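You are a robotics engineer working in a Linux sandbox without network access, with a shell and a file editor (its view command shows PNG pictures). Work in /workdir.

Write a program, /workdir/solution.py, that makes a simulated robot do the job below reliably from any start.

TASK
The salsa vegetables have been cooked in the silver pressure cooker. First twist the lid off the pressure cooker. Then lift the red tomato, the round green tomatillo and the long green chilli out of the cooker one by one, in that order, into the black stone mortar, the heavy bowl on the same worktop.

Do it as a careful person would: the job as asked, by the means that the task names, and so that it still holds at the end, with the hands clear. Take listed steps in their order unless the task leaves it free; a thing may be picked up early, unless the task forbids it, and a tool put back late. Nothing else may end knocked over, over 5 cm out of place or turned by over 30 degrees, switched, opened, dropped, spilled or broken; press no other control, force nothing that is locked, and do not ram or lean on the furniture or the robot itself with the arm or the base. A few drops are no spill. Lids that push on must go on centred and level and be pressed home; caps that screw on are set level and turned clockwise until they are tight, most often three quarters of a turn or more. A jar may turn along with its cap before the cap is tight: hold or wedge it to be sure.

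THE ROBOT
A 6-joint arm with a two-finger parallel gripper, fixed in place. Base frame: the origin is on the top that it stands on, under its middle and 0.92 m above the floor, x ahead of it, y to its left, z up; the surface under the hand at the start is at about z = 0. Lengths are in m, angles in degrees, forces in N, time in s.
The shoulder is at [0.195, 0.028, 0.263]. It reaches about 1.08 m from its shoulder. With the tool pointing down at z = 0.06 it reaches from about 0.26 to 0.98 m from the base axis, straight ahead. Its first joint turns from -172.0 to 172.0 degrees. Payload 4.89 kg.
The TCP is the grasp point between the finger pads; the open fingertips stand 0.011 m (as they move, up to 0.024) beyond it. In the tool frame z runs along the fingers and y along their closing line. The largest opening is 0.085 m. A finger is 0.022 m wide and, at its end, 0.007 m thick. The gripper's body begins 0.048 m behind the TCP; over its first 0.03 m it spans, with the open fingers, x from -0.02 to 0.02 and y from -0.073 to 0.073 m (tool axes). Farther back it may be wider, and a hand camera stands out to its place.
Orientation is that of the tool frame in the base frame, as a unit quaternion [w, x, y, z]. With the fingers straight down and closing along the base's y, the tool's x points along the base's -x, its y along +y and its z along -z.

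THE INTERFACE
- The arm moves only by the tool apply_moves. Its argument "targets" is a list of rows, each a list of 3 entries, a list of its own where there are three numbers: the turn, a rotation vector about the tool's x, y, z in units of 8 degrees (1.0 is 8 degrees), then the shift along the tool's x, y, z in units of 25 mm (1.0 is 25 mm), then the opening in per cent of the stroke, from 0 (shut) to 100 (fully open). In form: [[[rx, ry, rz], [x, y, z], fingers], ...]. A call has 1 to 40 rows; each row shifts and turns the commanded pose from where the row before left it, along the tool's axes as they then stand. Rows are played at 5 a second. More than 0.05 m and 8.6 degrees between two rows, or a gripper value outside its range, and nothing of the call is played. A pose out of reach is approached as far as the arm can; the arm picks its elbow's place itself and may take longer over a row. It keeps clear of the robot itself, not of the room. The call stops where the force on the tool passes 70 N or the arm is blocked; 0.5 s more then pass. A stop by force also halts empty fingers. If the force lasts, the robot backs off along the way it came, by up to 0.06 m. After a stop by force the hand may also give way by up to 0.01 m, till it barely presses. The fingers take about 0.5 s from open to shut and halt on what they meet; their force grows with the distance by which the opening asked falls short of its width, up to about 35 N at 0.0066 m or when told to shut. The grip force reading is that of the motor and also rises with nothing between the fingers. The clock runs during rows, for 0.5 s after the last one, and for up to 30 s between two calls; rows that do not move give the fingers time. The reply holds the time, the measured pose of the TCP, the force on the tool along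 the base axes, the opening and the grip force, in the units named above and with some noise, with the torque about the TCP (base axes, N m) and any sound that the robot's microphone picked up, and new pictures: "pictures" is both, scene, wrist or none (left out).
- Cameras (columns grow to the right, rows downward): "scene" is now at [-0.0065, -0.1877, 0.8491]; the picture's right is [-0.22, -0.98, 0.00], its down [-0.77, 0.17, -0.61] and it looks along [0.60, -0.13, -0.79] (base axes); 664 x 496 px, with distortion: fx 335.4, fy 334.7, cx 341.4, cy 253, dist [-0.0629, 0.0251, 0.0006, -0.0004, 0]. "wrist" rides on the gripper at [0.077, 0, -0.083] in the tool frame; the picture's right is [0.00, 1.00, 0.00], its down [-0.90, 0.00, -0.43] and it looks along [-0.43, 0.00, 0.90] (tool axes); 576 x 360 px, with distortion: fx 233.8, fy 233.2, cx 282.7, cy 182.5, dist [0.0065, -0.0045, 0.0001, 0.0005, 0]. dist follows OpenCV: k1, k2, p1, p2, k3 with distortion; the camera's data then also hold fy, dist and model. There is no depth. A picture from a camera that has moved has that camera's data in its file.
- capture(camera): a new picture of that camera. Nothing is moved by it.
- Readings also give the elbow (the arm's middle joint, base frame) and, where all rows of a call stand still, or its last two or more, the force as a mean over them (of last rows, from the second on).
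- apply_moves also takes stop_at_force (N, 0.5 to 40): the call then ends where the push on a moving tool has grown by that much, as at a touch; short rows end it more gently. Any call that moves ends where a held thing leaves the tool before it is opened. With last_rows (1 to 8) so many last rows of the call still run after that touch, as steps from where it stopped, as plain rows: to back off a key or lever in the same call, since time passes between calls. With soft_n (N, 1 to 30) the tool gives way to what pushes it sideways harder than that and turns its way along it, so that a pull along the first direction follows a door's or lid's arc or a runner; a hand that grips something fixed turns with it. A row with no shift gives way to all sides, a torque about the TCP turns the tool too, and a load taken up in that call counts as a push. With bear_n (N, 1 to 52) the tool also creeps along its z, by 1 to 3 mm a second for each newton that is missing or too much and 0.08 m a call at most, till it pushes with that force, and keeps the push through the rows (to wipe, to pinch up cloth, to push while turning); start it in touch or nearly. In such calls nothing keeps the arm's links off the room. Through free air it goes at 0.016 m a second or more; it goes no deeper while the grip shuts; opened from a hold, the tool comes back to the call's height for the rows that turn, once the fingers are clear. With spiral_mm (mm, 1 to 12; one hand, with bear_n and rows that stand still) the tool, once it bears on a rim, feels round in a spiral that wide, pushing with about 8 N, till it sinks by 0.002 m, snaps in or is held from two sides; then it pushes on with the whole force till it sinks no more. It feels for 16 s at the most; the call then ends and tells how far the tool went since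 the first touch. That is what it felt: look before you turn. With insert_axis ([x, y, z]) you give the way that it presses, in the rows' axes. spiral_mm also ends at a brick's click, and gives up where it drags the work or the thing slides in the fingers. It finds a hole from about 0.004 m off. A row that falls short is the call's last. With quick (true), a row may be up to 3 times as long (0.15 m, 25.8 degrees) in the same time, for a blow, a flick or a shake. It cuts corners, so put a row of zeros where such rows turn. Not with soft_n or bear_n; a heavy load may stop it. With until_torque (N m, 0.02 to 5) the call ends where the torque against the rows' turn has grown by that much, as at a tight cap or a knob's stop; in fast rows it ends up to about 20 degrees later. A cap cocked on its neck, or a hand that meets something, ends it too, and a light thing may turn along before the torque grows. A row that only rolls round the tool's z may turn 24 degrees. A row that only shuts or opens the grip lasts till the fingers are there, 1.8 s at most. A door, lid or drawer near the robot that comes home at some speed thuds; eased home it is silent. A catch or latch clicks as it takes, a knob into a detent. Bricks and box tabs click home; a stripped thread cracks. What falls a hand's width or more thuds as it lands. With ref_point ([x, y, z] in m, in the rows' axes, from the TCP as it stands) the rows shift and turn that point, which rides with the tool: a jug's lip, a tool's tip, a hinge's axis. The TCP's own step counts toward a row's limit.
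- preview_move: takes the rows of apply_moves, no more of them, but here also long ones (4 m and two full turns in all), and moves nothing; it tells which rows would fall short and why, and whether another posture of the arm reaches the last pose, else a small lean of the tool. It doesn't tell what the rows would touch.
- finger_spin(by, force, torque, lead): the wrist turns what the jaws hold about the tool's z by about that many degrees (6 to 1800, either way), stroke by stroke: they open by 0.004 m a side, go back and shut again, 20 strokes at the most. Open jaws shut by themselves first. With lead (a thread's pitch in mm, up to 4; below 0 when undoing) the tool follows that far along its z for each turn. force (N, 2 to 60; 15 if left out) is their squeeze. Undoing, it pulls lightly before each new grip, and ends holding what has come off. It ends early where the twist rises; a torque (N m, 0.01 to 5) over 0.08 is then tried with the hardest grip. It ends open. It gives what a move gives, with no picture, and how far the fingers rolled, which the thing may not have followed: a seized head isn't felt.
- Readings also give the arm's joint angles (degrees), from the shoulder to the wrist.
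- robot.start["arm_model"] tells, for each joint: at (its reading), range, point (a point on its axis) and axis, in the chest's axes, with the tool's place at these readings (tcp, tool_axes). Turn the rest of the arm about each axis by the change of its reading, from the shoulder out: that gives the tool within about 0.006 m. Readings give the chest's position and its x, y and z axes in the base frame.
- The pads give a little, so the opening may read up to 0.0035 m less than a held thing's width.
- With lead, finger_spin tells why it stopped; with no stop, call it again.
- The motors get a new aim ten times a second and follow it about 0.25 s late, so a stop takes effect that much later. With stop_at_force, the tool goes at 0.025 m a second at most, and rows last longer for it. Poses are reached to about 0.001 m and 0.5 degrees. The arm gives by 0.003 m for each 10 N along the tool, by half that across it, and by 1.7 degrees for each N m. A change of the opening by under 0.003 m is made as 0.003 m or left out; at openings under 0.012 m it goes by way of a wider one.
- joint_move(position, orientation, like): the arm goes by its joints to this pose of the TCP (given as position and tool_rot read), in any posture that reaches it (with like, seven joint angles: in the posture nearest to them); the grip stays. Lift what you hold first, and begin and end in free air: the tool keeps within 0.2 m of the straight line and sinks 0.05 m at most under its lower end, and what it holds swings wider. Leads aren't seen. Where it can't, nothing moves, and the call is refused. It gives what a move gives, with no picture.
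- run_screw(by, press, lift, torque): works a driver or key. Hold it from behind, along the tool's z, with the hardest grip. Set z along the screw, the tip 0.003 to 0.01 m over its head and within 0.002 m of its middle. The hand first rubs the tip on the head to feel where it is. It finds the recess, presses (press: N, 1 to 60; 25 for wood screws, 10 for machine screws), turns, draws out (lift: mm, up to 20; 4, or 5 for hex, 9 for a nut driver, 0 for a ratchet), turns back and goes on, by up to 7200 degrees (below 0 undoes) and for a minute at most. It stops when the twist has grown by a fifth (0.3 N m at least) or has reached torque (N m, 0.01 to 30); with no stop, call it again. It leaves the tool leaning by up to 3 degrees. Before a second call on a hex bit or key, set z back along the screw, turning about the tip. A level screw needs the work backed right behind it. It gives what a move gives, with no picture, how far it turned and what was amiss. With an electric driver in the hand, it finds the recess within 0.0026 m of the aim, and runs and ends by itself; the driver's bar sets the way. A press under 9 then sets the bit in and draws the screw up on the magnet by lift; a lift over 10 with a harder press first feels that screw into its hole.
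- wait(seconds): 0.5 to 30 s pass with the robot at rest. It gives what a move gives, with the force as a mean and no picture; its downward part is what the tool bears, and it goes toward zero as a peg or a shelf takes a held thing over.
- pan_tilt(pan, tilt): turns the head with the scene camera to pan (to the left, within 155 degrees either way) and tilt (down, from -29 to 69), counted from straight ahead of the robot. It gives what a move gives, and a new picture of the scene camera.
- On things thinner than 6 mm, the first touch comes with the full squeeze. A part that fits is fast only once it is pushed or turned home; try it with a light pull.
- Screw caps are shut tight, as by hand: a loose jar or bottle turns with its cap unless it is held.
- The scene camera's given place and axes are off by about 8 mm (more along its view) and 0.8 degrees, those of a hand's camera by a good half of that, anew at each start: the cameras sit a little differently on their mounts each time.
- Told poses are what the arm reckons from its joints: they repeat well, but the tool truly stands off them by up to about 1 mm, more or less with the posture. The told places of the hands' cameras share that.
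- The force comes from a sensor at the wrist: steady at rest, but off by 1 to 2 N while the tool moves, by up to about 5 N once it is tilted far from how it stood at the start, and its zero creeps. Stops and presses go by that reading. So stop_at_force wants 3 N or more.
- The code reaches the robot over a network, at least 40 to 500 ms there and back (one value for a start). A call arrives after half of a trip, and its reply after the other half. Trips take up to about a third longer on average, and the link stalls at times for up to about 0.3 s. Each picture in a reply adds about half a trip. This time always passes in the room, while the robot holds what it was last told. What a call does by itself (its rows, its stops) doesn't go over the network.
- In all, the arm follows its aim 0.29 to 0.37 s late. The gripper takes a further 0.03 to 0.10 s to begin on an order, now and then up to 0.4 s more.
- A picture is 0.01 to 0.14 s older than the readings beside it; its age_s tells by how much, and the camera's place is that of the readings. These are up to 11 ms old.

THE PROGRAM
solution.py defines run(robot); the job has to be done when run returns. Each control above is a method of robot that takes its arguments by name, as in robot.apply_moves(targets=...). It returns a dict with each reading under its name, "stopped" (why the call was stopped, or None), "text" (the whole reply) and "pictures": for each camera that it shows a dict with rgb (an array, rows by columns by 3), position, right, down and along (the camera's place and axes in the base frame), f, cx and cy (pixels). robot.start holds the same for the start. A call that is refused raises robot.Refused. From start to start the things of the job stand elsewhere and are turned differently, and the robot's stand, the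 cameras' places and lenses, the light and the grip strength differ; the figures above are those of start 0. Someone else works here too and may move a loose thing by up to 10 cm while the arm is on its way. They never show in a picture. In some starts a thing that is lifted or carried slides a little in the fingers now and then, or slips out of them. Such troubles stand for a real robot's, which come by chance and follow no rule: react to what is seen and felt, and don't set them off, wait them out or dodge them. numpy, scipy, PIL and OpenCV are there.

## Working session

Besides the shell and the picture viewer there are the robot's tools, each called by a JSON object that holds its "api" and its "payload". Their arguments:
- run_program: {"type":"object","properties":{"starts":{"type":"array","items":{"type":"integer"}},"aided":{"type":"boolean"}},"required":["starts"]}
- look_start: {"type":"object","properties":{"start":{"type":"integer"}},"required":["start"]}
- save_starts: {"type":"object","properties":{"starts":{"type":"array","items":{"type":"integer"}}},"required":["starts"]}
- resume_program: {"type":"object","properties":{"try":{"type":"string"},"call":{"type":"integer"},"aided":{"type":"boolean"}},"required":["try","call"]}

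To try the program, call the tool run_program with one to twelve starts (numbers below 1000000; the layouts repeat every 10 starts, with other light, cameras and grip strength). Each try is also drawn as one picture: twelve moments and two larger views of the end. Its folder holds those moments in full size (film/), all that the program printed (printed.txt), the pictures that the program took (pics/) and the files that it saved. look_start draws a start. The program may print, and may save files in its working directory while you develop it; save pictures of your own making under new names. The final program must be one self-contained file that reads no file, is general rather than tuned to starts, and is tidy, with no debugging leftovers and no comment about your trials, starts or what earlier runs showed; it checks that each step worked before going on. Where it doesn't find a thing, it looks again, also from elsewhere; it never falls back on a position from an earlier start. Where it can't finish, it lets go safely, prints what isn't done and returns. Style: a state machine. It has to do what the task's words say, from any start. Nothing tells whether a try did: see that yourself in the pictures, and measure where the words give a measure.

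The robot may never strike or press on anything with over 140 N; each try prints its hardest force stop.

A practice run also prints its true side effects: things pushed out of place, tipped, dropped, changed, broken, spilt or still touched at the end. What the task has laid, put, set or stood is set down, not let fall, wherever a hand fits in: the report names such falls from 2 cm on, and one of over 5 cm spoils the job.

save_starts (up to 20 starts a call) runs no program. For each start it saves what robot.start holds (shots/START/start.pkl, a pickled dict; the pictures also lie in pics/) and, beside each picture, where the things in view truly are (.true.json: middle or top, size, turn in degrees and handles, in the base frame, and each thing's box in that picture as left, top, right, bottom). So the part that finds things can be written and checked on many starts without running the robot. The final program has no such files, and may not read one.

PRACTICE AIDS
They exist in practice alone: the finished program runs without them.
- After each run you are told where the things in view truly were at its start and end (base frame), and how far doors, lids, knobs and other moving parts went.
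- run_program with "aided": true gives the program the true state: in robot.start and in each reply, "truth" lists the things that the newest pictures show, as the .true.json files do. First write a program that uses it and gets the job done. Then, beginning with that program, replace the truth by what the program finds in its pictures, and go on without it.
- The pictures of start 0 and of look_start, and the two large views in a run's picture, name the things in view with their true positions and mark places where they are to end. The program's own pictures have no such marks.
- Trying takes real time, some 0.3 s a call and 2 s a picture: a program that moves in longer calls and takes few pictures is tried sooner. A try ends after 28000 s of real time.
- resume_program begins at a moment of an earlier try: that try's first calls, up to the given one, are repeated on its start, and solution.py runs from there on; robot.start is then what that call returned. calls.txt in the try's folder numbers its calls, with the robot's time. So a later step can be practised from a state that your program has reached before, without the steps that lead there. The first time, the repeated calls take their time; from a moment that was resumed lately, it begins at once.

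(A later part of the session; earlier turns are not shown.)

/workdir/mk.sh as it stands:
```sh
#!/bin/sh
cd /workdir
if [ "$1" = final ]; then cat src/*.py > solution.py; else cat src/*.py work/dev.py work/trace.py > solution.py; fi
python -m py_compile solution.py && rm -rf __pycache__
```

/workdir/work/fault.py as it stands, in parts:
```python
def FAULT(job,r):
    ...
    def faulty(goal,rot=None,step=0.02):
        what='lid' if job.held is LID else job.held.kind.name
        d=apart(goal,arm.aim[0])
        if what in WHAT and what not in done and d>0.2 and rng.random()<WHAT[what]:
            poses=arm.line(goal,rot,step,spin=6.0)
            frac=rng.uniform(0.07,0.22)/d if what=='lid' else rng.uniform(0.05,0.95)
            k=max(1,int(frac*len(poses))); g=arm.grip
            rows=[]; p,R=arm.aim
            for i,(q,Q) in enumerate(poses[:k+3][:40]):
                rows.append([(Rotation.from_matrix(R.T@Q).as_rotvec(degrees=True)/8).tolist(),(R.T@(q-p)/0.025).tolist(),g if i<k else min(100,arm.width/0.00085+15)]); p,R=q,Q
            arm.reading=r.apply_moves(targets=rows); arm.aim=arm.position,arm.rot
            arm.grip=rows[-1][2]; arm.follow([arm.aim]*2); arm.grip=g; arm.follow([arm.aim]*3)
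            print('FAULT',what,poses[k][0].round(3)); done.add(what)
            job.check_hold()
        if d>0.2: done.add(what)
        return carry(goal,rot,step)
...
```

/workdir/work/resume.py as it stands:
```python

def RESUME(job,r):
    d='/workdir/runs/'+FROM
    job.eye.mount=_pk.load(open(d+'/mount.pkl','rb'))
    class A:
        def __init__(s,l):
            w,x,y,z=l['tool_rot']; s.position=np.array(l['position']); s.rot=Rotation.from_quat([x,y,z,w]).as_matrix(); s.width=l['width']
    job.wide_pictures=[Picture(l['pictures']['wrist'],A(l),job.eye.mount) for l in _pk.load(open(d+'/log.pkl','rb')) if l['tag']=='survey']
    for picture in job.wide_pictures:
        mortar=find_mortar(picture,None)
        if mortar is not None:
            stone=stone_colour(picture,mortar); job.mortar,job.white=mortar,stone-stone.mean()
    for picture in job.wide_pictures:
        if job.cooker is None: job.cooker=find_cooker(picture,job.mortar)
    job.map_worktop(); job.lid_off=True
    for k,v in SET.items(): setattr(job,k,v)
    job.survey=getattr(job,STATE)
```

{"api": "run_program", "payload": {"starts": [43], "aided": true}}

```text
start 43: the program ran to its end; ended at 328 s after 138 calls; force stops 0; side effects: none; picture: runs/094_start43/film.png
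truly, at the start (base frame, m): pressure cooker middle [0.534, -0.491, 0.075], turned 45.0 degrees; lava stone mortar middle [0.796, 0.118, 0.05], turned 139.0 degrees; stone pestle middle [0.629, 0.205, 0.052], turned 45.0 degrees; tortilla press lid middle [0.885, 0.009, 0.143], turned to 112.0 degrees (shut 0.0, open 112.0)
truly, at the end (base frame, m): pressure cooker middle [0.533, -0.489, 0.075], turned 40.0 degrees; plum tomato middle [0.817, 0.119, 0.067], turned -105.0 degrees; lava stone mortar middle [0.796, 0.118, 0.05], turned 139.0 degrees; tomatillo middle [0.773, 0.144, 0.064], turned 58.0 degrees; jalapeno chilli middle [0.767, 0.098, 0.058], turned 143.0 degrees; tortilla press lid middle [0.885, 0.009, 0.143], turned to 112.0 degrees (shut 0.0, open 112.0); serrano chilli middle [0.941, 0.19, 0.008], turned 61.0 degrees; serrano chilli middle [0.965, 0.166, 0.008], turned 53.0 degrees; stone pestle middle [0.629, 0.205, 0.052], turned 45.0 degrees; tongs middle [0.742, -0.056, 0.015], turned 135.0 degrees; tortilla press middle [0.979, -0.088, 0.025], turned 45.0 degrees
truly, parts that move: tortilla press lid turns from 0 (shut) to 112 (open) degrees: 112 at the start, 112 to 112 on the way, 112 at the end
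Done: the lid is off and the tomato, tomatillo and chilli are in the mortar.
```

```bash
cd /workdir; cp -r src work/src_094; ./mk.sh; (cat work/resume.py; echo "FROM='080_start43'; STATE='check_mortar'; SET={'full_grip':43.0}") >> solution.py
```

```text
(no output)
```

{"api": "resume_program", "payload": {"try": "080_start43", "call": 88, "aided": true}}

```text
start 43: the program ran to its end; ended at 422 s after 99 calls; force stops 0; side effects: none; picture: runs/095_start43/film.png
truly, at the start (base frame, m): pressure cooker middle [0.534, -0.491, 0.075], turned 45.0 degrees; lava stone mortar middle [0.796, 0.118, 0.05], turned 139.0 degrees; stone pestle middle [0.629, 0.205, 0.052], turned 45.0 degrees; tortilla press lid middle [0.885, 0.009, 0.143], turned to 112.0 degrees (shut 0.0, open 112.0)
truly, at the end (base frame, m): pressure cooker middle [0.533, -0.489, 0.075], turned 40.0 degrees; plum tomato middle [0.817, 0.114, 0.067], turned -101.0 degrees; lava stone mortar middle [0.795, 0.118, 0.05], turned 139.0 degrees; tomatillo middle [0.775, 0.145, 0.064], turned 61.0 degrees; jalapeno chilli middle [0.764, 0.096, 0.057], turned 129.0 degrees; tortilla press lid middle [0.885, 0.009, 0.143], turned to 112.0 degrees (shut 0.0, open 112.0); serrano chilli middle [0.941, 0.19, 0.008], turned 61.0 degrees; serrano chilli middle [0.965, 0.166, 0.008], turned 53.0 degrees; stone pestle middle [0.629, 0.205, 0.052], turned 45.0 degrees; tongs middle [0.742, -0.056, 0.015], turned 135.0 degrees; tortilla press middle [0.979, -0.088, 0.025], turned 45.0 degrees
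truly, parts that move: tortilla press lid turns from 0 (shut) to 112 (open) degrees: 112 at the start, 112 to 112 on the way, 112 at the end
Done: the lid is off and the tomato, tomatillo and chilli are in the mortar.
```

```bash
cd /workdir; ./mk.sh; (cat work/fault.py; echo "SEED=3; WHAT={'tomato':1.0}") | sed 's/and d>0.2 and/and d>0.12 and/' >> solution.py
```

```text
(no output)
```

{"api": "run_program", "payload": {"starts": [41,42,45,46,47,50], "aided": true}}

```text
start 41: the program ran to its end; ended at 1162 s after 503 calls; force stops 0; side effects: none; picture: runs/096_start41/film.png
truly, at the start (base frame, m): pressure cooker middle [0.569, -0.527, 0.075], turned 45.0 degrees; lava stone mortar middle [0.808, 0.083, 0.05], turned 46.0 degrees; pressure cooker lid middle [0.565, -0.523, 0.178], turned 45.0 degrees
truly, at the end (base frame, m): pressure cooker middle [0.567, -0.529, 0.075], turned 44.0 degrees; plum tomato middle [0.194, 0.036, 0.023], turned -161.0 degrees; lava stone mortar middle [0.808, 0.083, 0.05], turned 46.0 degrees; tomatillo middle [0.519, -0.479, 0.026], turned 44.0 degrees; jalapeno chilli middle [0.548, -0.508, 0.019], turned 44.0 degrees; tortilla press lid middle [0.921, -0.026, 0.143], turned to 112.0 degrees (shut 0.0, open 112.0); stone pestle middle [0.665, 0.17, 0.052], turned 45.0 degrees; serrano chilli middle [0.977, 0.155, 0.008], turned 61.0 degrees; serrano chilli middle [1.0, 0.131, 0.008], turned 53.0 degrees; tongs middle [0.777, -0.091, 0.015], turned 135.0 degrees; clay casserole middle [0.725, 0.357, 0.022], turned 135.0 degrees; tortilla press middle [1.014, -0.123, 0.025], turned 45.0 degrees
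truly, parts that move: tortilla press lid turns from 0 (shut) to 112 (open) degrees: 112 at the start, 112 to 112 on the way, 112 at the end
FAULT tomato [ 0.327 -0.266  0.26 ]
Setback in 'fetch': the load slipped out of the fingers.
Setback in 'search_worktop': the tomato is not between the fingers.
Setback in 'search_worktop': the tomato is not between the fingers.
Setback in 'search_worktop': the tomato is not between the fingers.
Setback in 'search_worktop': row 1 steps farther than a row can; nothing moved.
Setback in 'search_worktop': row 1 steps farther than a row can; nothing moved.
Setback in 'search_worktop': row 1 steps farther than a row can; nothing moved.
Setback in 'search_worktop': row 1 steps farther than a row can; nothing moved.
Setback in 'search_worktop': row 1 steps farther than a row can; nothing moved.
Setback in 'search_worktop': row 1 steps farther than a row can; nothing moved.
Setback in 'search_worktop': row 1 steps farther than a row can; nothing moved.
Setback in 'search_worktop': row 1 steps farther than a row can; nothing moved.
Setback in 'search_worktop': row 1 steps farther than a row can; nothing moved.
Setback in 'search_worktop': row 1 steps farther than a row can; nothing moved.
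Stopped, because the step 'fetch' keeps failing. Not done: put the tomato into the mortar, put the tomatillo into the mortar, put the chilli into the mortar.

start 42: the program ran to its end; ended at 936 s after 500 calls; force stops 0; side effects: none; picture: runs/096_start42/film.png
truly, at the start (base frame, m): pressure cooker middle [0.569, -0.527, 0.075], turned 45.0 degrees; lava stone mortar middle [0.838, 0.073, 0.05], turned -43.0 degrees; pressure cooker lid middle [0.565, -0.523, 0.178], turned 45.0 degrees
truly, at the end (base frame, m): pressure cooker middle [0.567, -0.526, 0.075], turned 40.0 degrees; plum tomato middle [0.464, -0.172, 0.023], turned 123.0 degrees; lava stone mortar middle [0.838, 0.073, 0.05], turned -43.0 degrees; tomatillo middle [0.522, -0.472, 0.026], turned 40.0 degrees; jalapeno chilli middle [0.548, -0.504, 0.019], turned 40.0 degrees; tortilla press lid middle [0.921, -0.026, 0.143], turned to 112.0 degrees (shut 0.0, open 112.0); serrano chilli middle [0.977, 0.155, 0.008], turned 61.0 degrees; serrano chilli middle [1.0, 0.131, 0.008], turned 53.0 degrees; stone pestle middle [0.665, 0.17, 0.052], turned 45.0 degrees; tongs middle [0.777, -0.091, 0.015], turned 135.0 degrees; tortilla press middle [1.014, -0.123, 0.025], turned 45.0 degrees; clay casserole middle [0.725, 0.357, 0.022], turned 135.0 degrees
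truly, parts that move: tortilla press lid turns from 0 (shut) to 112 (open) degrees: 112 at the start, 112 to 112 on the way, 112 at the end
FAULT tomato [ 0.386 -0.337  0.26 ]
Setback in 'fetch': the load slipped out of the fingers.
Setback in 'search_worktop': the tomato sits askew in the fingers.
Setback in 'search_worktop': the tomato is not between the fingers.
Setback in 'search_worktop': the tomato sits askew in the fingers.
Setback in 'search_worktop': the tomato sits askew in the fingers.
Setback in 'search_worktop': the load slipped out of the fingers.
Setback in 'search_worktop': the load slipped out of the fingers.
Setback in 'search_worktop': the load slipped out of the fingers.
Setback in 'search_worktop': the load slipped out of the fingers.
Setback in 'search_worktop': the load slipped out of the fingers.
Setback in 'search_worktop': the load slipped out of the fingers.
Setback in 'search_worktop': the load slipped out of the fingers.
Setback in 'search_worktop': the load slipped out of the fingers.
Setback in 'search_worktop': the load slipped out of the fingers.
Stopped, because the step 'fetch' keeps failing. Not done: put the tomato into the mortar, put the tomatillo into the mortar, put the chilli into the mortar.

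start 45: the program ran to its end; ended at 393 s after 168 calls; force stops 0; side effects: none; picture: runs/096_start45/film.png
truly, at the start (base frame, m): pressure cooker middle [0.498, -0.456, 0.075], turned 45.0 degrees; lava stone mortar middle [0.757, 0.146, 0.05], turned 144.0 degrees; pressure cooker lid middle [0.495, -0.452, 0.178], turned 45.0 degrees
truly, at the end (base frame, m): pressure cooker middle [0.498, -0.457, 0.075], turned 45.0 degrees; plum tomato middle [0.77, 0.155, 0.067], turned -83.0 degrees; lava stone mortar middle [0.757, 0.146, 0.05], turned 144.0 degrees; tomatillo middle [0.723, 0.16, 0.064], turned 79.0 degrees; jalapeno chilli middle [0.733, 0.122, 0.054], turned 153.0 degrees; tortilla press lid middle [0.85, 0.044, 0.143], turned to 112.0 degrees (shut 0.0, open 112.0); serrano chilli middle [0.906, 0.226, 0.008], turned 61.0 degrees; serrano chilli middle [0.929, 0.202, 0.008], turned 53.0 degrees; stone pestle middle [0.594, 0.24, 0.052], turned 45.0 degrees; tongs middle [0.707, -0.02, 0.015], turned 135.0 degrees; tortilla press middle [0.943, -0.052, 0.025], turned 45.0 degrees
truly, parts that move: tortilla press lid turns from 0 (shut) to 112 (open) degrees: 112 at the start, 112 to 112 on the way, 112 at the end
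FAULT tomato [ 0.329 -0.251  0.26 ]
Setback in 'fetch': the load slipped out of the fingers.
Done: the lid is off and the tomato, tomatillo and chilli are in the mortar.

start 46: the program ran to its end; ended at 272 s after 117 calls; force stops 0; side effects: none; picture: runs/096_start46/film.png
truly, at the start (base frame, m): pressure cooker middle [0.498, -0.456, 0.075], turned 45.0 degrees; lava stone mortar middle [0.761, 0.158, 0.05], turned -137.0 degrees; pressure cooker lid middle [0.495, -0.452, 0.178], turned 45.0 degrees
truly, at the end (base frame, m): pressure cooker middle [0.496, -0.455, 0.075], turned 40.0 degrees; lava stone mortar middle [0.761, 0.158, 0.05], turned -137.0 degrees; tomatillo middle [0.451, -0.401, 0.026], turned 40.0 degrees; jalapeno chilli middle [0.478, -0.433, 0.019], turned 40.0 degrees; clay casserole middle [0.654, 0.428, 0.022], turned 135.0 degrees; clay salsa dish middle [0.488, 0.445, 0.021], turned 45.0 degrees; stone pestle middle [0.594, 0.24, 0.052], turned 45.0 degrees; tortilla basket middle [0.449, 0.633, 0.029], turned 45.0 degrees; thick tortilla middle [0.449, 0.633, 0.009]
truly, parts that move: tortilla press lid turns from 0 (shut) to 112 (open) degrees: 112 at the start, 112 to 112 on the way, 112 at the end
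FAULT tomato [ 0.327 -0.149  0.26 ]
Setback in 'fetch': the load slipped out of the fingers.
Stopped, because the tomato is not to be found. Not done: put the tomato into the mortar, put the tomatillo into the mortar, put the chilli into the mortar.

start 47: the program ran to its end; ended at 451 s after 189 calls; force stops 0; side effects: none; picture: runs/096_start47/film.png
truly, at the start (base frame, m): pressure cooker middle [0.534, -0.491, 0.075], turned 45.0 degrees; lava stone mortar middle [0.788, 0.123, 0.05], turned 46.0 degrees; stone pestle middle [0.629, 0.205, 0.052], turned 45.0 degrees; tortilla press lid middle [0.885, 0.009, 0.143], turned to 112.0 degrees (shut 0.0, open 112.0); tongs middle [0.742, -0.056, 0.015], turned 135.0 degrees
truly, at the end (base frame, m): pressure cooker middle [0.532, -0.492, 0.075], turned 43.0 degrees; plum tomato middle [0.811, 0.127, 0.067], turned 91.0 degrees; lava stone mortar middle [0.787, 0.122, 0.05], turned 46.0 degrees; tomatillo middle [0.764, 0.15, 0.064], turned 48.0 degrees; jalapeno chilli middle [0.756, 0.098, 0.057], turned 122.0 degrees; tortilla press lid middle [0.885, 0.009, 0.143], turned to 112.0 degrees (shut 0.0, open 112.0); serrano chilli middle [0.941, 0.19, 0.008], turned 61.0 degrees; serrano chilli middle [0.965, 0.166, 0.008], turned 53.0 degrees; stone pestle middle [0.629, 0.205, 0.052], turned 45.0 degrees; tongs middle [0.742, -0.056, 0.015], turned 135.0 degrees; tortilla press middle [0.979, -0.088, 0.025], turned 45.0 degrees
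truly, parts that move: tortilla press lid turns from 0 (shut) to 112 (open) degrees: 112 at the start, 112 to 112 on the way, 112 at the end
FAULT tomato [ 0.34  -0.292  0.26 ]
Setback in 'fetch': the load slipped out of the fingers.
Setback in 'search_worktop': the load slipped out of the fingers.
Done: the lid is off and the tomato, tomatillo and chilli are in the mortar.

start 50: the program ran to its end; ended at 484 s after 200 calls; force stops 0; side effects: none; picture: runs/096_start50/film.png
truly, at the start (base frame, m): pressure cooker middle [0.534, -0.491, 0.075], turned 45.0 degrees; lava stone mortar middle [0.793, 0.122, 0.05], turned -45.0 degrees; pressure cooker lid middle [0.53, -0.488, 0.178], turned 45.0 degrees
truly, at the end (base frame, m): pressure cooker middle [0.532, -0.492, 0.075], turned 44.0 degrees; plum tomato middle [0.81, 0.12, 0.067], turned 104.0 degrees; lava stone mortar middle [0.793, 0.122, 0.05], turned -45.0 degrees; tomatillo middle [0.77, 0.151, 0.064], turned 41.0 degrees; jalapeno chilli middle [0.764, 0.1, 0.058], turned 143.0 degrees; tortilla press lid middle [0.885, 0.009, 0.143], turned to 112.0 degrees (shut 0.0, open 112.0); serrano chilli middle [0.941, 0.191, 0.008], turned 61.0 degrees; serrano chilli middle [0.964, 0.167, 0.008], turned 53.0 degrees; stone pestle middle [0.629, 0.205, 0.052], turned 45.0 degrees; tongs middle [0.742, -0.056, 0.015], turned 135.0 degrees; tortilla press middle [0.979, -0.088, 0.025], turned 45.0 degrees
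truly, parts that move: tortilla press lid turns from 0 (shut) to 112 (open) degrees: 112 at the start, 112 to 112 on the way, 112 at the end
FAULT tomato [ 0.486 -0.336  0.26 ]
Setback in 'fetch': the load slipped out of the fingers.
Setback in 'search_worktop': the load slipped out of the fingers.
Done: the lid is off and the tomato, tomatillo and chilli are in the mortar.
```

```bash
cd /workdir; for s in 42 47 50; do echo "=== $s"; awk '/> search_worktop/{f=1} f' runs/096_start$s/trace.txt | grep -A22 "plan_grasp ('tomato'" | grep -v "feel \|g 85.0 {" | cut -c1-170 | head -$([ $s = 42 ] && echo 110 || echo 40); done
```

```text
=== 42
    plan_grasp ('tomato', [0.4622, -0.1515, 0.023], 165, [0.462, -0.1515, 0.0244], [[-2.0, -6.0, 0.0], -105.0], 0.085, 'merit', 0.0047)
     #92 apply rows 15 g 85.0  185.6 [0.4628, -0.1509, 0.2992] [-0.1, 0.3, 0.4] 0.0851 0.0  
     #93 apply rows 3 g 85.0  186.9 [0.4621, -0.151, 0.2594] [-0.4, 0.3, 0.8] 0.0851 0.1  
     #97 apply rows 2 g 85.0  200.4 [0.4628, -0.1518, 0.0307] [0.0, 0.3, 0.7] 0.0851 0.1  
     #98 apply rows 2 g 67.7  201.7 [0.4627, -0.1519, 0.0324] [-0.3, 1.8, 5.9] 0.0688 1.4  
     #99 wait  {'seconds': 0.5} 202.7 [0.4627, -0.1519, 0.0324] [-0.6, 1.7, 5.5] 0.0688 1.6  
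     #100 apply rows 2 g 75.0  204.4 [0.4625, -0.1519, 0.0324] [-0.2, 0.5, 0.3] 0.0752 0.1  
     #101 apply rows 2 g 67.0  205.6 [0.4625, -0.152, 0.0326] [0.0, 0.3, 1.0] 0.0677 0.6  
     #102 wait  {'seconds': 0.5} 206.7 [0.4625, -0.152, 0.0325] [0.1, 0.2, 0.6] 0.0677 0.5  
     #103 apply rows 2 g 73.0  207.9 [0.4625, -0.152, 0.0325] [-0.2, 0.4, 0.4] 0.0736 0.0  
     #104 apply rows 2 g 65.0  209.5 [0.4627, -0.1519, 0.0327] [-0.6, 0.4, 1.4] 0.0655 0.9 stopped in row 2: the held thing left the too 
     #105 wait  {'seconds': 0.5} 210.5 [0.4628, -0.1519, 0.0328] [0.0, 0.3, 0.9] 0.0655 1.6  
     #106 apply rows 2 g 73.0  211.8 [0.4628, -0.1519, 0.0327] [0.0, 0.4, 0.7] 0.0736 0.1  
     #107 apply rows 2 g 65.0  213.0 [0.4625, -0.1517, 0.0336] [-1.0, 0.6, 3.5] 0.0644 3.1  
     #108 wait  {'seconds': 0.5} 214.1 [0.4625, -0.1517, 0.0336] [-0.5, 0.7, 3.2] 0.0644 3.3  
   grip None 214.1 [0.4625, -0.1517, 0.0336] [-0.5, 0.7, 3.2] 0.0644 3.3
> withdraw 214.1
     #109 apply rows 2 g 84.4  215.3 [0.4627, -0.1515, 0.0324] [0.0, 0.6, 0.5] 0.0851 0.1  
--
    plan_grasp ('tomato', [0.4633, -0.1508, 0.023], 164, [0.4632, -0.1508, 0.0244], [[-2.0, -6.0, 0.0], -106.0], 0.085, 'merit', 0.0047)
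     #126 apply rows 15 g 85.0  247.3 [0.4639, -0.151, 0.2994] [-0.1, 0.2, 0.4] 0.0851 0.0  
     #127 apply rows 3 g 85.0  248.6 [0.4642, -0.1502, 0.2601] [-0.1, 0.6, 0.8] 0.0851 0.1  
     #131 apply rows 2 g 85.0  262.1 [0.463, -0.1508, 0.0303] [-0.2, -0.1, 0.3] 0.0851 0.1  
     #132 apply rows 2 g 67.7  263.4 [0.4631, -0.1507, 0.0323] [-0.6, 1.1, 5.3] 0.0684 1.7  
     #133 wait  {'seconds': 0.5} 264.4 [0.4631, -0.1507, 0.0323] [-0.7, 1.2, 4.7] 0.0684 0.9  
     #134 apply rows 2 g 75.0  266.1 [0.4629, -0.1507, 0.0324] [0.0, 0.2, 0.2] 0.0752 0.0  
     #135 apply rows 2 g 67.0  267.3 [0.4629, -0.1507, 0.0324] [-0.2, 0.0, 0.4] 0.0671 0.1  
     #136 wait  {'seconds': 0.5} 268.4 [0.4629, -0.1507, 0.0324] [-0.3, 0.1, -0.1] 0.0671 0.1  
     #137 apply rows 2 g 73.0  269.6 [0.4629, -0.1507, 0.0324] [-0.1, 0.1, 0.1] 0.0733 0.1  
     #138 apply rows 2 g 65.0  270.9 [0.463, -0.1507, 0.0326] [0.2, 0.3, 1.2] 0.0655 1.0  
     #139 wait  {'seconds': 0.5} 271.9 [0.463, -0.1507, 0.0326] [-0.1, 0.0, 1.5] 0.0655 1.7  
     #140 apply rows 2 g 73.0  273.2 [0.463, -0.1507, 0.0326] [-0.1, 0.4, 0.5] 0.0736 0.0  
     #141 apply rows 2 g 65.0  274.4 [0.4629, -0.1507, 0.0328] [-0.4, 0.5, 1.2] 0.0661 0.7  
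     #142 wait  {'seconds': 0.5} 275.5 [0.4629, -0.1507, 0.0328] [-0.3, 0.1, 1.3] 0.0661 0.8  
     #143 apply rows 2 g 73.0  276.8 [0.4629, -0.1507, 0.032] [-0.5, 0.3, 1.3] 0.0736 0.1  
     #144 apply rows 2 g 65.0  278.0 [0.4629, -0.1508, 0.0325] [-0.9, 0.4, 1.1] 0.0655 1.7  
     #145 wait  {'seconds': 0.5} 279.1 [0.463, -0.1508, 0.0325] [-1.0, 0.2, 1.3] 0.0655 1.8  
--
    plan_grasp ('tomato', [0.4633, -0.1503, 0.023], 162, [0.4631, -0.1502, 0.0244], [[-2.0, -6.0, 0.0], -108.0], 0.085, 'merit', 0.0047)
     #170 apply rows 16 g 85.0  320.5 [0.4631, -0.1498, 0.3003] [0.3, 0.5, 0.3] 0.0851 0.0  
     #171 apply rows 3 g 85.0  321.7 [0.4634, -0.1492, 0.2602] [-0.2, 0.6, 0.7] 0.0851 0.0  
     #175 apply rows 2 g 85.0  335.1 [0.4632, -0.15, 0.0303] [-0.3, 0.2, 0.3] 0.0851 0.1  
     #176 apply rows 2 g 67.7  336.4 [0.4635, -0.1501, 0.0323] [-0.6, 1.2, 6.0] 0.0688 1.6  
     #177 wait  {'seconds': 0.5} 337.4 [0.4635, -0.1501, 0.0323] [-0.7, 1.3, 5.7] 0.0688 1.3  
     #178 apply rows 2 g 75.0  339.1 [0.4633, -0.1501, 0.0324] [-0.2, 0.0, 0.4] 0.0752 0.0  
     #179 apply rows 2 g 67.0  340.4 [0.4632, -0.1501, 0.0325] [0.1, 0.2, 0.5] 0.0671 0.0  
     #180 wait  {'seconds': 0.5} 341.4 [0.4633, -0.1502, 0.0325] [-1.6, 0.7, 3.4] 0.0677 0.1  
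     #181 apply rows 2 g 73.0  342.7 [0.4632, -0.1501, 0.0325] [0.1, 0.2, 0.6] 0.0733 0.1  
     #182 apply rows 2 g 65.0  343.9 [0.4632, -0.1501, 0.0326] [-0.1, 0.7, 1.0] 0.0661 1.0  
     #183 wait  {'seconds': 0.5} 345.0 [0.4632, -0.1501, 0.0326] [-0.3, 0.6, 0.9] 0.0661 1.2  
     #184 apply rows 2 g 73.0  346.2 [0.4632, -0.1501, 0.0326] [0.1, 0.5, 0.7] 0.0736 0.1  
     #185 apply rows 2 g 65.0  347.7 [0.4631, -0.1499, 0.033] [-0.6, 0.8, 4.0] 0.0644 3.6  
     #186 wait  {'seconds': 0.5} 348.7 [0.4631, -0.1499, 0.033] [-0.5, 0.6, 4.1] 0.0644 3.7  
   grip None 348.7 [0.4631, -0.1499, 0.033] [-0.5, 0.6, 4.1] 0.0644 3.7
> withdraw 348.7
     #187 apply rows 2 g 84.4  350.4 [0.4628, -0.1497, 0.0321] [-0.1, 0.2, 0.9] 0.0851 0.0  
--
    plan_grasp ('tomato', [0.4637, -0.1502, 0.023], 161, [0.4636, -0.1502, 0.0244], [[-2.0, -6.0, 0.0], -109.0], 0.085, 'merit', 0.0047)
     #205 apply rows 16 g 85.0  383.9 [0.4631, -0.1508, 0.3003] [0.2, 0.0, 0.7] 0.0851 0.1  
     #206 apply rows 3 g 85.0  385.2 [0.4633, -0.1509, 0.2599] [-0.2, 0.5, 0.8] 0.0851 0.1  
     #210 apply rows 2 g 85.0  398.7 [0.4639, -0.15, 0.0304] [-0.4, -0.2, 0.8] 0.0851 0.1  
     #211 apply rows 2 g 67.7  399.9 [0.4642, -0.1503, 0.0324] [-0.8, 1.0, 6.8] 0.0688 1.9  
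     #212 wait  {'seconds': 0.5} 401.0 [0.4642, -0.1503, 0.0324] [-0.6, 1.1, 6.7] 0.0688 1.3  
     #213 apply rows 2 g 75.0  402.7 [0.464, -0.1503, 0.0327] [-0.2, 0.3, 0.6] 0.0752 0.1  
     #214 apply rows 2 g 67.0  403.9 [0.464, -0.1503, 0.0327] [-0.2, 0.0, 0.8] 0.0671 0.2  
     #215 wait  {'seconds': 0.5} 405.0 [0.464, -0.1503, 0.0327] [-0.3, 0.3, 0.7] 0.0671 0.0  
     #216 apply rows 2 g 73.0  406.6 [0.464, -0.1503, 0.0327] [0.0, 0.2, 0.4] 0.0733 0.0  
     #217 apply rows 2 g 65.0  407.9 [0.464, -0.1502, 0.0332] [0.0, 0.2, 2.0] 0.0655 1.2  
     #218 wait  {'seconds': 0.5} 408.9 [0.4639, -0.1502, 0.0332] [-0.2, 0.0, 2.0] 0.0655 1.8  
     #219 apply rows 2 g 73.0  410.2 [0.464, -0.1503, 0.0323] [-0.3, 0.7, 0.6] 0.0736 0.0  
     #220 apply rows 2 g 65.0  411.4 [0.464, -0.1503, 0.0328] [-0.2, -0.4, 1.9] 0.0661 1.6  
     #221 wait  {'seconds': 0.5} 412.5 [0.4639, -0.1503, 0.0327] [-1.4, 0.1, 2.1] 0.0661 1.5  
     #222 apply rows 2 g 73.0  413.7 [0.4639, -0.1503, 0.0327] [-0.4, 0.1, 0.4] 0.0727 0.0  
     #223 apply rows 2 g 65.0  415.0 [0.464, -0.1503, 0.0332] [-0.3, 0.5, 2.3] 0.0655 1.4  
     #224 wait  {'seconds': 0.5} 416.0 [0.464, -0.1503, 0.0331] [-0.3, 0.1, 2.2] 0.0655 1.7  
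--
    plan_grasp ('tomato', [0.4649, -0.1499, 0.023], 159, [0.4648, -0.1498, 0.0244], [[-2.0, -6.0, 0.0], -111.0], 0.085, 'merit', 0.0047)
     #249 apply rows 16 g 85.0  457.9 [0.4649, -0.1497, 0.2993] [0.2, 0.7, 0.8] 0.0851 0.1  
     #250 apply rows 3 g 85.0  459.2 [0.4644, -0.1499, 0.2605] [0.2, 0.3, 1.0] 0.0851 0.1  
     #254 apply rows 2 g 85.0  472.5 [0.4647, -0.1501, 0.0303] [-0.3, 0.6, 0.4] 0.0851 0.1  
     #255 apply rows 2 g 67.7  473.8 [0.4657, -0.151, 0.0338] [1.1, 1.0, 8.0] 0.0688 2.5  
     #256 wait  {'seconds': 0.5} 474.8 [0.4657, -0.151, 0.0338] [1.4, 0.9, 8.2] 0.0688 3.1  
   grip None 474.8 [0.4657, -0.151, 0.0338] [1.4, 0.9, 8.2] 0.0688 3.1
     #257 apply rows 5 g 67.7  476.5 [0.4649, -0.15, 0.0609] [-0.4, 0.3, 0.4] 0.068 0.1  
     #258 wait  {'seconds': 0.5} 477.5 [0.465, -0.1501, 0.0608] [0.0, 0.2, 0.5] 0.068 0.0  
     #259 apply rows 2 g 64.5  478.6 [0.465, -0.15, 0.0608] [-0.1, -0.1, 0.4] 0.0652 0.1  
     #260 apply rows 2 g 61.3  479.6 [0.465, -0.15, 0.0608] [-0.1, 0.1, 0.6] 0.0619 0.0  
> withdraw 479.6
     #261 apply rows 15 g 61.3  483.3 [0.4659, -0.1492, 0.2588] [-0.2, 0.5, 0.2] 0.0619 0.0  
> check_mortar 483.3
     #262 apply rows 4 g 61.3  484.7 [0.4655, -0.1488, 0.3289] [-0.2, 0.3, 0.3] 0.0619 0.0  
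     #263 apply rows 18 g 85.0  489.0 [0.8522, 0.0748, 0.3612] [-0.6, 0.3, 0.3] 0.0851 0.1  
     #264 apply rows 2 g 85.0  490.1 [0.8524, 0.0748, 0.3645] [-0.5, 0.4, 0.3] 0.0851 0.1  
     #266 apply rows 8 g 85.0  492.6 [0.864, 0.0998, 0.3586] [-0.3, 0.1, -0.1] 0.0851 0.1  
--
    plan_grasp ('tomato', [0.466, -0.1508, 0.023], 159, [0.4659, -0.1508, 0.0244], [[-2.0, -6.0, 0.0], -111.0], 0.085, 'merit', 0.0047)
     #279 apply rows 16 g 85.0  513.6 [0.465, -0.1506, 0.3007] [0.1, 0.0, 0.6] 0.0851 0.2  
     #280 apply rows 3 g 85.0  514.8 [0.4641, -0.1507, 0.2607] [-0.3, 0.8, 1.0] 0.0851 0.0  
     #284 apply rows 2 g 85.0  528.4 [0.4656, -0.1509, 0.0305] [-0.2, 0.3, 0.3] 0.0851 0.0  
     #285 apply rows 2 g 67.7  529.6 [0.4667, -0.1514, 0.0338] [1.6, 0.7, 7.7] 0.0688 3.8  
     #286 wait  {'seconds': 0.5} 530.8 [0.4667, -0.1514, 0.0338] [1.8, 0.4, 8.0] 0.0688 3.3  
   grip None 530.8 [0.4667, -0.1514, 0.0338] [1.8, 0.4, 8.0] 0.0688 3.3
     #287 apply rows 5 g 67.7  532.4 [0.4659, -0.1505, 0.0609] [-0.3, 0.5, 0.0] 0.068 0.0  
     #288 wait  {'seconds': 0.5} 533.5 [0.4659, -0.1505, 0.0607] [-0.4, 0.7, 0.0] 0.068 0.0  
     #289 apply rows 2 g 64.5  534.5 [0.4659, -0.1504, 0.0607] [-0.3, 0.6, 0.2] 0.0652 0.0  
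     #290 apply rows 2 g 61.3  535.6 [0.4659, -0.1504, 0.0607] [-0.3, 0.8, 0.1] 0.0619 0.0  
> withdraw 535.6
     #291 apply rows 15 g 61.3  539.2 [0.4659, -0.1505, 0.2597] [-1.0, 0.3, 0.3] 0.0619 0.1  
> check_mortar 539.2
     #292 apply rows 4 g 61.3  540.7 [0.4654, -0.1505, 0.3295] [-0.7, 0.5, 0.3] 0.0619 0.1  
=== 47
    plan_grasp ('tomato', [0.4196, -0.327, 0.023], 173, [0.4165, -0.3202, 0.0307], [[-40.0, -18.0, 0.0], -89.0], 0.085, 'merit', -0.005)
     #90 apply rows 16 g 85.0  198.0 [0.4166, -0.3205, 0.3007] [2.0, 1.3, 2.2] 0.0853 0.1  
     #91 apply rows 3 g 85.0  199.4 [0.417, -0.3197, 0.2605] [1.6, 1.1, 2.0] 0.0853 0.0  
     #95 apply rows 2 g 67.0  213.5 [0.4163, -0.3197, 0.0402] [1.1, 2.3, 4.9] 0.0685 2.7  
     #96 wait  {'seconds': 0.5} 214.7 [0.4163, -0.3197, 0.0402] [1.3, 2.3, 4.5] 0.0685 3.5  
   grip None 214.7 [0.4163, -0.3197, 0.0402] [1.3, 2.3, 4.5] 0.0685 3.5
     #97 apply rows 5 g 67.0  215.8 [0.4166, -0.3199, 0.0546] [1.1, 1.0, 2.3] 0.0672 0.1 stopped in row 3: the held thing left the too 
     #98 wait  {'seconds': 0.5} 216.9 [0.4165, -0.3197, 0.0546] [1.4, 1.0, 2.3] 0.0672 0.1  
     #99 apply rows 2 g 63.8  218.1 [0.4165, -0.3196, 0.0545] [1.0, 1.1, 2.4] 0.0644 0.0  
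     #100 apply rows 2 g 60.6  219.3 [0.4165, -0.3196, 0.0545] [1.0, 1.1, 2.5] 0.0612 0.0  
> withdraw 219.3
     #101 apply rows 5 g 60.6  221.1 [0.4075, -0.3004, 0.0762] [0.3, 0.5, 1.8] 0.0612 0.0  
     #102 apply rows 14 g 60.6  224.8 [0.4079, -0.301, 0.2601] [1.1, 1.3, 1.5] 0.0612 0.1  
> check_mortar 224.8
     #103 apply rows 4 g 60.6  226.4 [0.4075, -0.301, 0.3305] [0.8, 1.6, 1.3] 0.0612 0.1  
     #104 apply rows 22 g 85.0  231.6 [0.8257, 0.1299, 0.3587] [-0.3, 0.0, -0.5] 0.0853 0.1  
     #106 apply rows 8 g 85.0  234.5 [0.8284, 0.168, 0.3535] [0.2, -0.3, -0.5] 0.0853 0.0  
> fetch 234.5
--
    plan_grasp ('tomato', [0.4272, -0.3247, 0.023], -173, [0.4259, -0.3219, 0.0265], [[-38.0, -17.0, 0.0], -79.0], 0.085, 'merit', 0.0001)
     #118 apply rows 14 g 85.0  256.1 [0.4257, -0.321, 0.2996] [1.7, 1.5, 1.3] 0.0853 0.1  
     #119 apply rows 3 g 85.0  257.5 [0.4257, -0.3208, 0.2596] [0.7, 0.8, 2.3] 0.0853 0.2  
     #123 apply rows 2 g 67.0  271.8 [0.4257, -0.3221, 0.0269] [0.2, 1.7, 2.0] 0.0687 3.6  
     #124 wait  {'seconds': 0.5} 272.9 [0.4257, -0.3221, 0.0269] [0.4, 2.0, 2.4] 0.0687 3.7  
   grip None 272.9 [0.4257, -0.3221, 0.0269] [0.4, 2.0, 2.4] 0.0687 3.7
     #125 apply rows 5 g 67.0  274.7 [0.4259, -0.3223, 0.0561] [1.0, 1.7, -0.1] 0.0687 3.2  
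     #126 apply rows 11 g 67.0  277.7 [0.4259, -0.322, 0.2603] [2.0, 1.3, 0.2] 0.0687 3.1  
     #127 apply rows 12 g 67.0  281.0 [0.2556, -0.3289, 0.2605] [0.2, 0.3, -0.5] 0.0687 3.1  
     #128 apply rows 17 g 67.0  285.2 [0.3449, 0.0617, 0.2592] [0.1, 0.6, -1.6] 0.0687 2.8  
> deliver 285.2
     #129 apply rows 1 g 67.0  286.2 [0.3448, 0.0616, 0.2592] [0.1, 0.4, -1.8] 0.0687 3.0  
     #130 apply rows 24 g 67.0  291.8 [0.8033, 0.1288, 0.2579] [0.0, 0.3, -1.1] 0.0687 3.2  
    plan_set_down ([0.02, 0.0, 0.075], -1, [])
     #132 apply rows 3 g 67.0  293.8 [0.8099, 0.1242, 0.2104] [-0.1, 0.7, -1.3] 0.0687 3.1  
     #133 apply rows 17 g 67.0 {'stop_at_force': 5.0} 298.0 [0.8104, 0.1239, 0.1269] [1.1, 0.1, -1.0] 0.0687 2.9  
     #134 apply rows 33 g 67.0 {'stop_at_force': 3.0} 304.6 [0.8105, 0.1245, 0.072] [1.0, 0.3, -0.3] 0.0687 3.7 stopped in row 30: the force on the tool chan 
=== 50
    plan_grasp ('tomato', [0.5958, -0.1871, 0.023], 157, [0.5948, -0.1867, 0.0271], [[-6.0, -14.0, 0.0], 67.0], 0.085, 'merit', 0.0043)
     #90 apply rows 16 g 85.0  205.3 [0.5959, -0.1875, 0.3008] [2.1, -0.8, -0.6] 0.0848 0.1  
     #91 apply rows 3 g 85.0  206.8 [0.5954, -0.1872, 0.2606] [1.8, -1.1, -0.4] 0.0848 0.0  
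     #95 apply rows 2 g 66.2  221.2 [0.5945, -0.1872, 0.0281] [0.5, -1.0, 2.2] 0.0683 3.1  
     #96 wait  {'seconds': 0.5} 222.6 [0.5945, -0.1872, 0.0281] [0.6, -1.4, 2.0] 0.0683 3.9  
   grip None 222.6 [0.5945, -0.1872, 0.0281] [0.6, -1.4, 2.0] 0.0683 3.9
     #97 apply rows 5 g 66.2  224.5 [0.5948, -0.1869, 0.0574] [1.1, -2.2, -2.1] 0.0683 2.9  
     #98 apply rows 11 g 66.2  227.5 [0.5951, -0.1863, 0.2606] [1.2, -1.1, -1.0] 0.0683 3.5  
     #99 apply rows 14 g 66.2  232.1 [0.5537, 0.0014, 0.2598] [1.2, -0.9, -1.0] 0.0665 0.1 stopped in row 14: the held thing left the to 
     #100 wait  {'seconds': 0.5} 233.3 [0.5537, 0.0014, 0.2597] [1.3, -1.0, -1.0] 0.0665 0.1  
     #101 apply rows 2 g 63.0  234.6 [0.5537, 0.0014, 0.2597] [1.2, -1.1, -0.5] 0.0632 0.0  
     #102 apply rows 2 g 59.8  235.8 [0.5537, 0.0014, 0.2597] [1.2, -0.8, -0.9] 0.0604 0.1  
> withdraw 235.8
> check_mortar 235.8
     #103 apply rows 4 g 59.8  237.5 [0.5534, 0.0014, 0.3298] [0.8, -1.1, 0.1] 0.0604 0.0  
     #104 apply rows 12 g 85.0  240.8 [0.8282, 0.128, 0.3577] [0.4, -0.4, 0.5] 0.0852 0.1  
     #106 apply rows 8 g 85.0  243.9 [0.8291, 0.1658, 0.3527] [0.7, -1.0, 0.1] 0.0852 0.1  
> fetch 243.9
--
    plan_grasp ('tomato', [0.4757, 0.2824, 0.023], 66, [0.4755, 0.281, 0.028], [[16.0, -2.0, 0.0], 155.0], 0.085, 'merit', 0.0019)
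     #128 apply rows 21 g 85.0  289.8 [0.4751, 0.2819, 0.3003] [1.0, 0.0, -0.3] 0.0852 0.0  
     #129 apply rows 3 g 85.0  291.3 [0.4755, 0.2815, 0.2603] [0.5, -0.8, -0.4] 0.0852 0.1  
     #133 apply rows 2 g 66.2  305.5 [0.4738, 0.2815, 0.0298] [-0.5, -0.8, 1.1] 0.068 3.9  
     #134 wait  {'seconds': 0.5} 306.7 [0.4738, 0.2815, 0.0298] [-0.4, -1.1, 1.3] 0.068 4.1  
   grip None 306.7 [0.4738, 0.2815, 0.0298] [-0.4, -1.1, 1.3] 0.068 4.1
     #135 apply rows 5 g 66.2  308.6 [0.4735, 0.2813, 0.0595] [0.4, -0.5, -1.4] 0.068 3.6  
     #136 apply rows 11 g 66.2  311.6 [0.4737, 0.2812, 0.2599] [1.4, -0.2, -2.0] 0.068 3.5  
     #137 apply rows 25 g 66.2  317.5 [0.4947, 0.2405, 0.2591] [0.8, -1.2, -1.6] 0.068 3.6  
     #138 apply rows 6 g 66.2  319.6 [0.5841, 0.12, 0.2587] [0.9, -0.4, -0.9] 0.068 3.7  
> deliver 319.6
     #139 apply rows 1 g 66.2  320.7 [0.5839, 0.1203, 0.2587] [0.8, -0.8, -1.2] 0.068 3.2  
     #140 apply rows 12 g 66.2  323.9 [0.8084, 0.1249, 0.2588] [1.0, 0.0, -0.9] 0.0677 2.9  
    plan_set_down ([0.02, 0.0, 0.077], -1, [])
     #142 apply rows 3 g 66.2  326.1 [0.8131, 0.1216, 0.2085] [1.0, -0.9, -1.0] 0.0677 2.9  
     #143 apply rows 17 g 66.2 {'stop_at_force': 5.0} 330.3 [0.8138, 0.122, 0.1268] [1.6, -0.5, -1.0] 0.0677 3.3  
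     #144 apply rows 33 g 66.2 {'stop_at_force': 3.0} 336.9 [0.8134, 0.1218, 0.0734] [1.3, -1.0, -0.2] 0.0665 0.3 stopped in row 29: the force on the tool chan 
```

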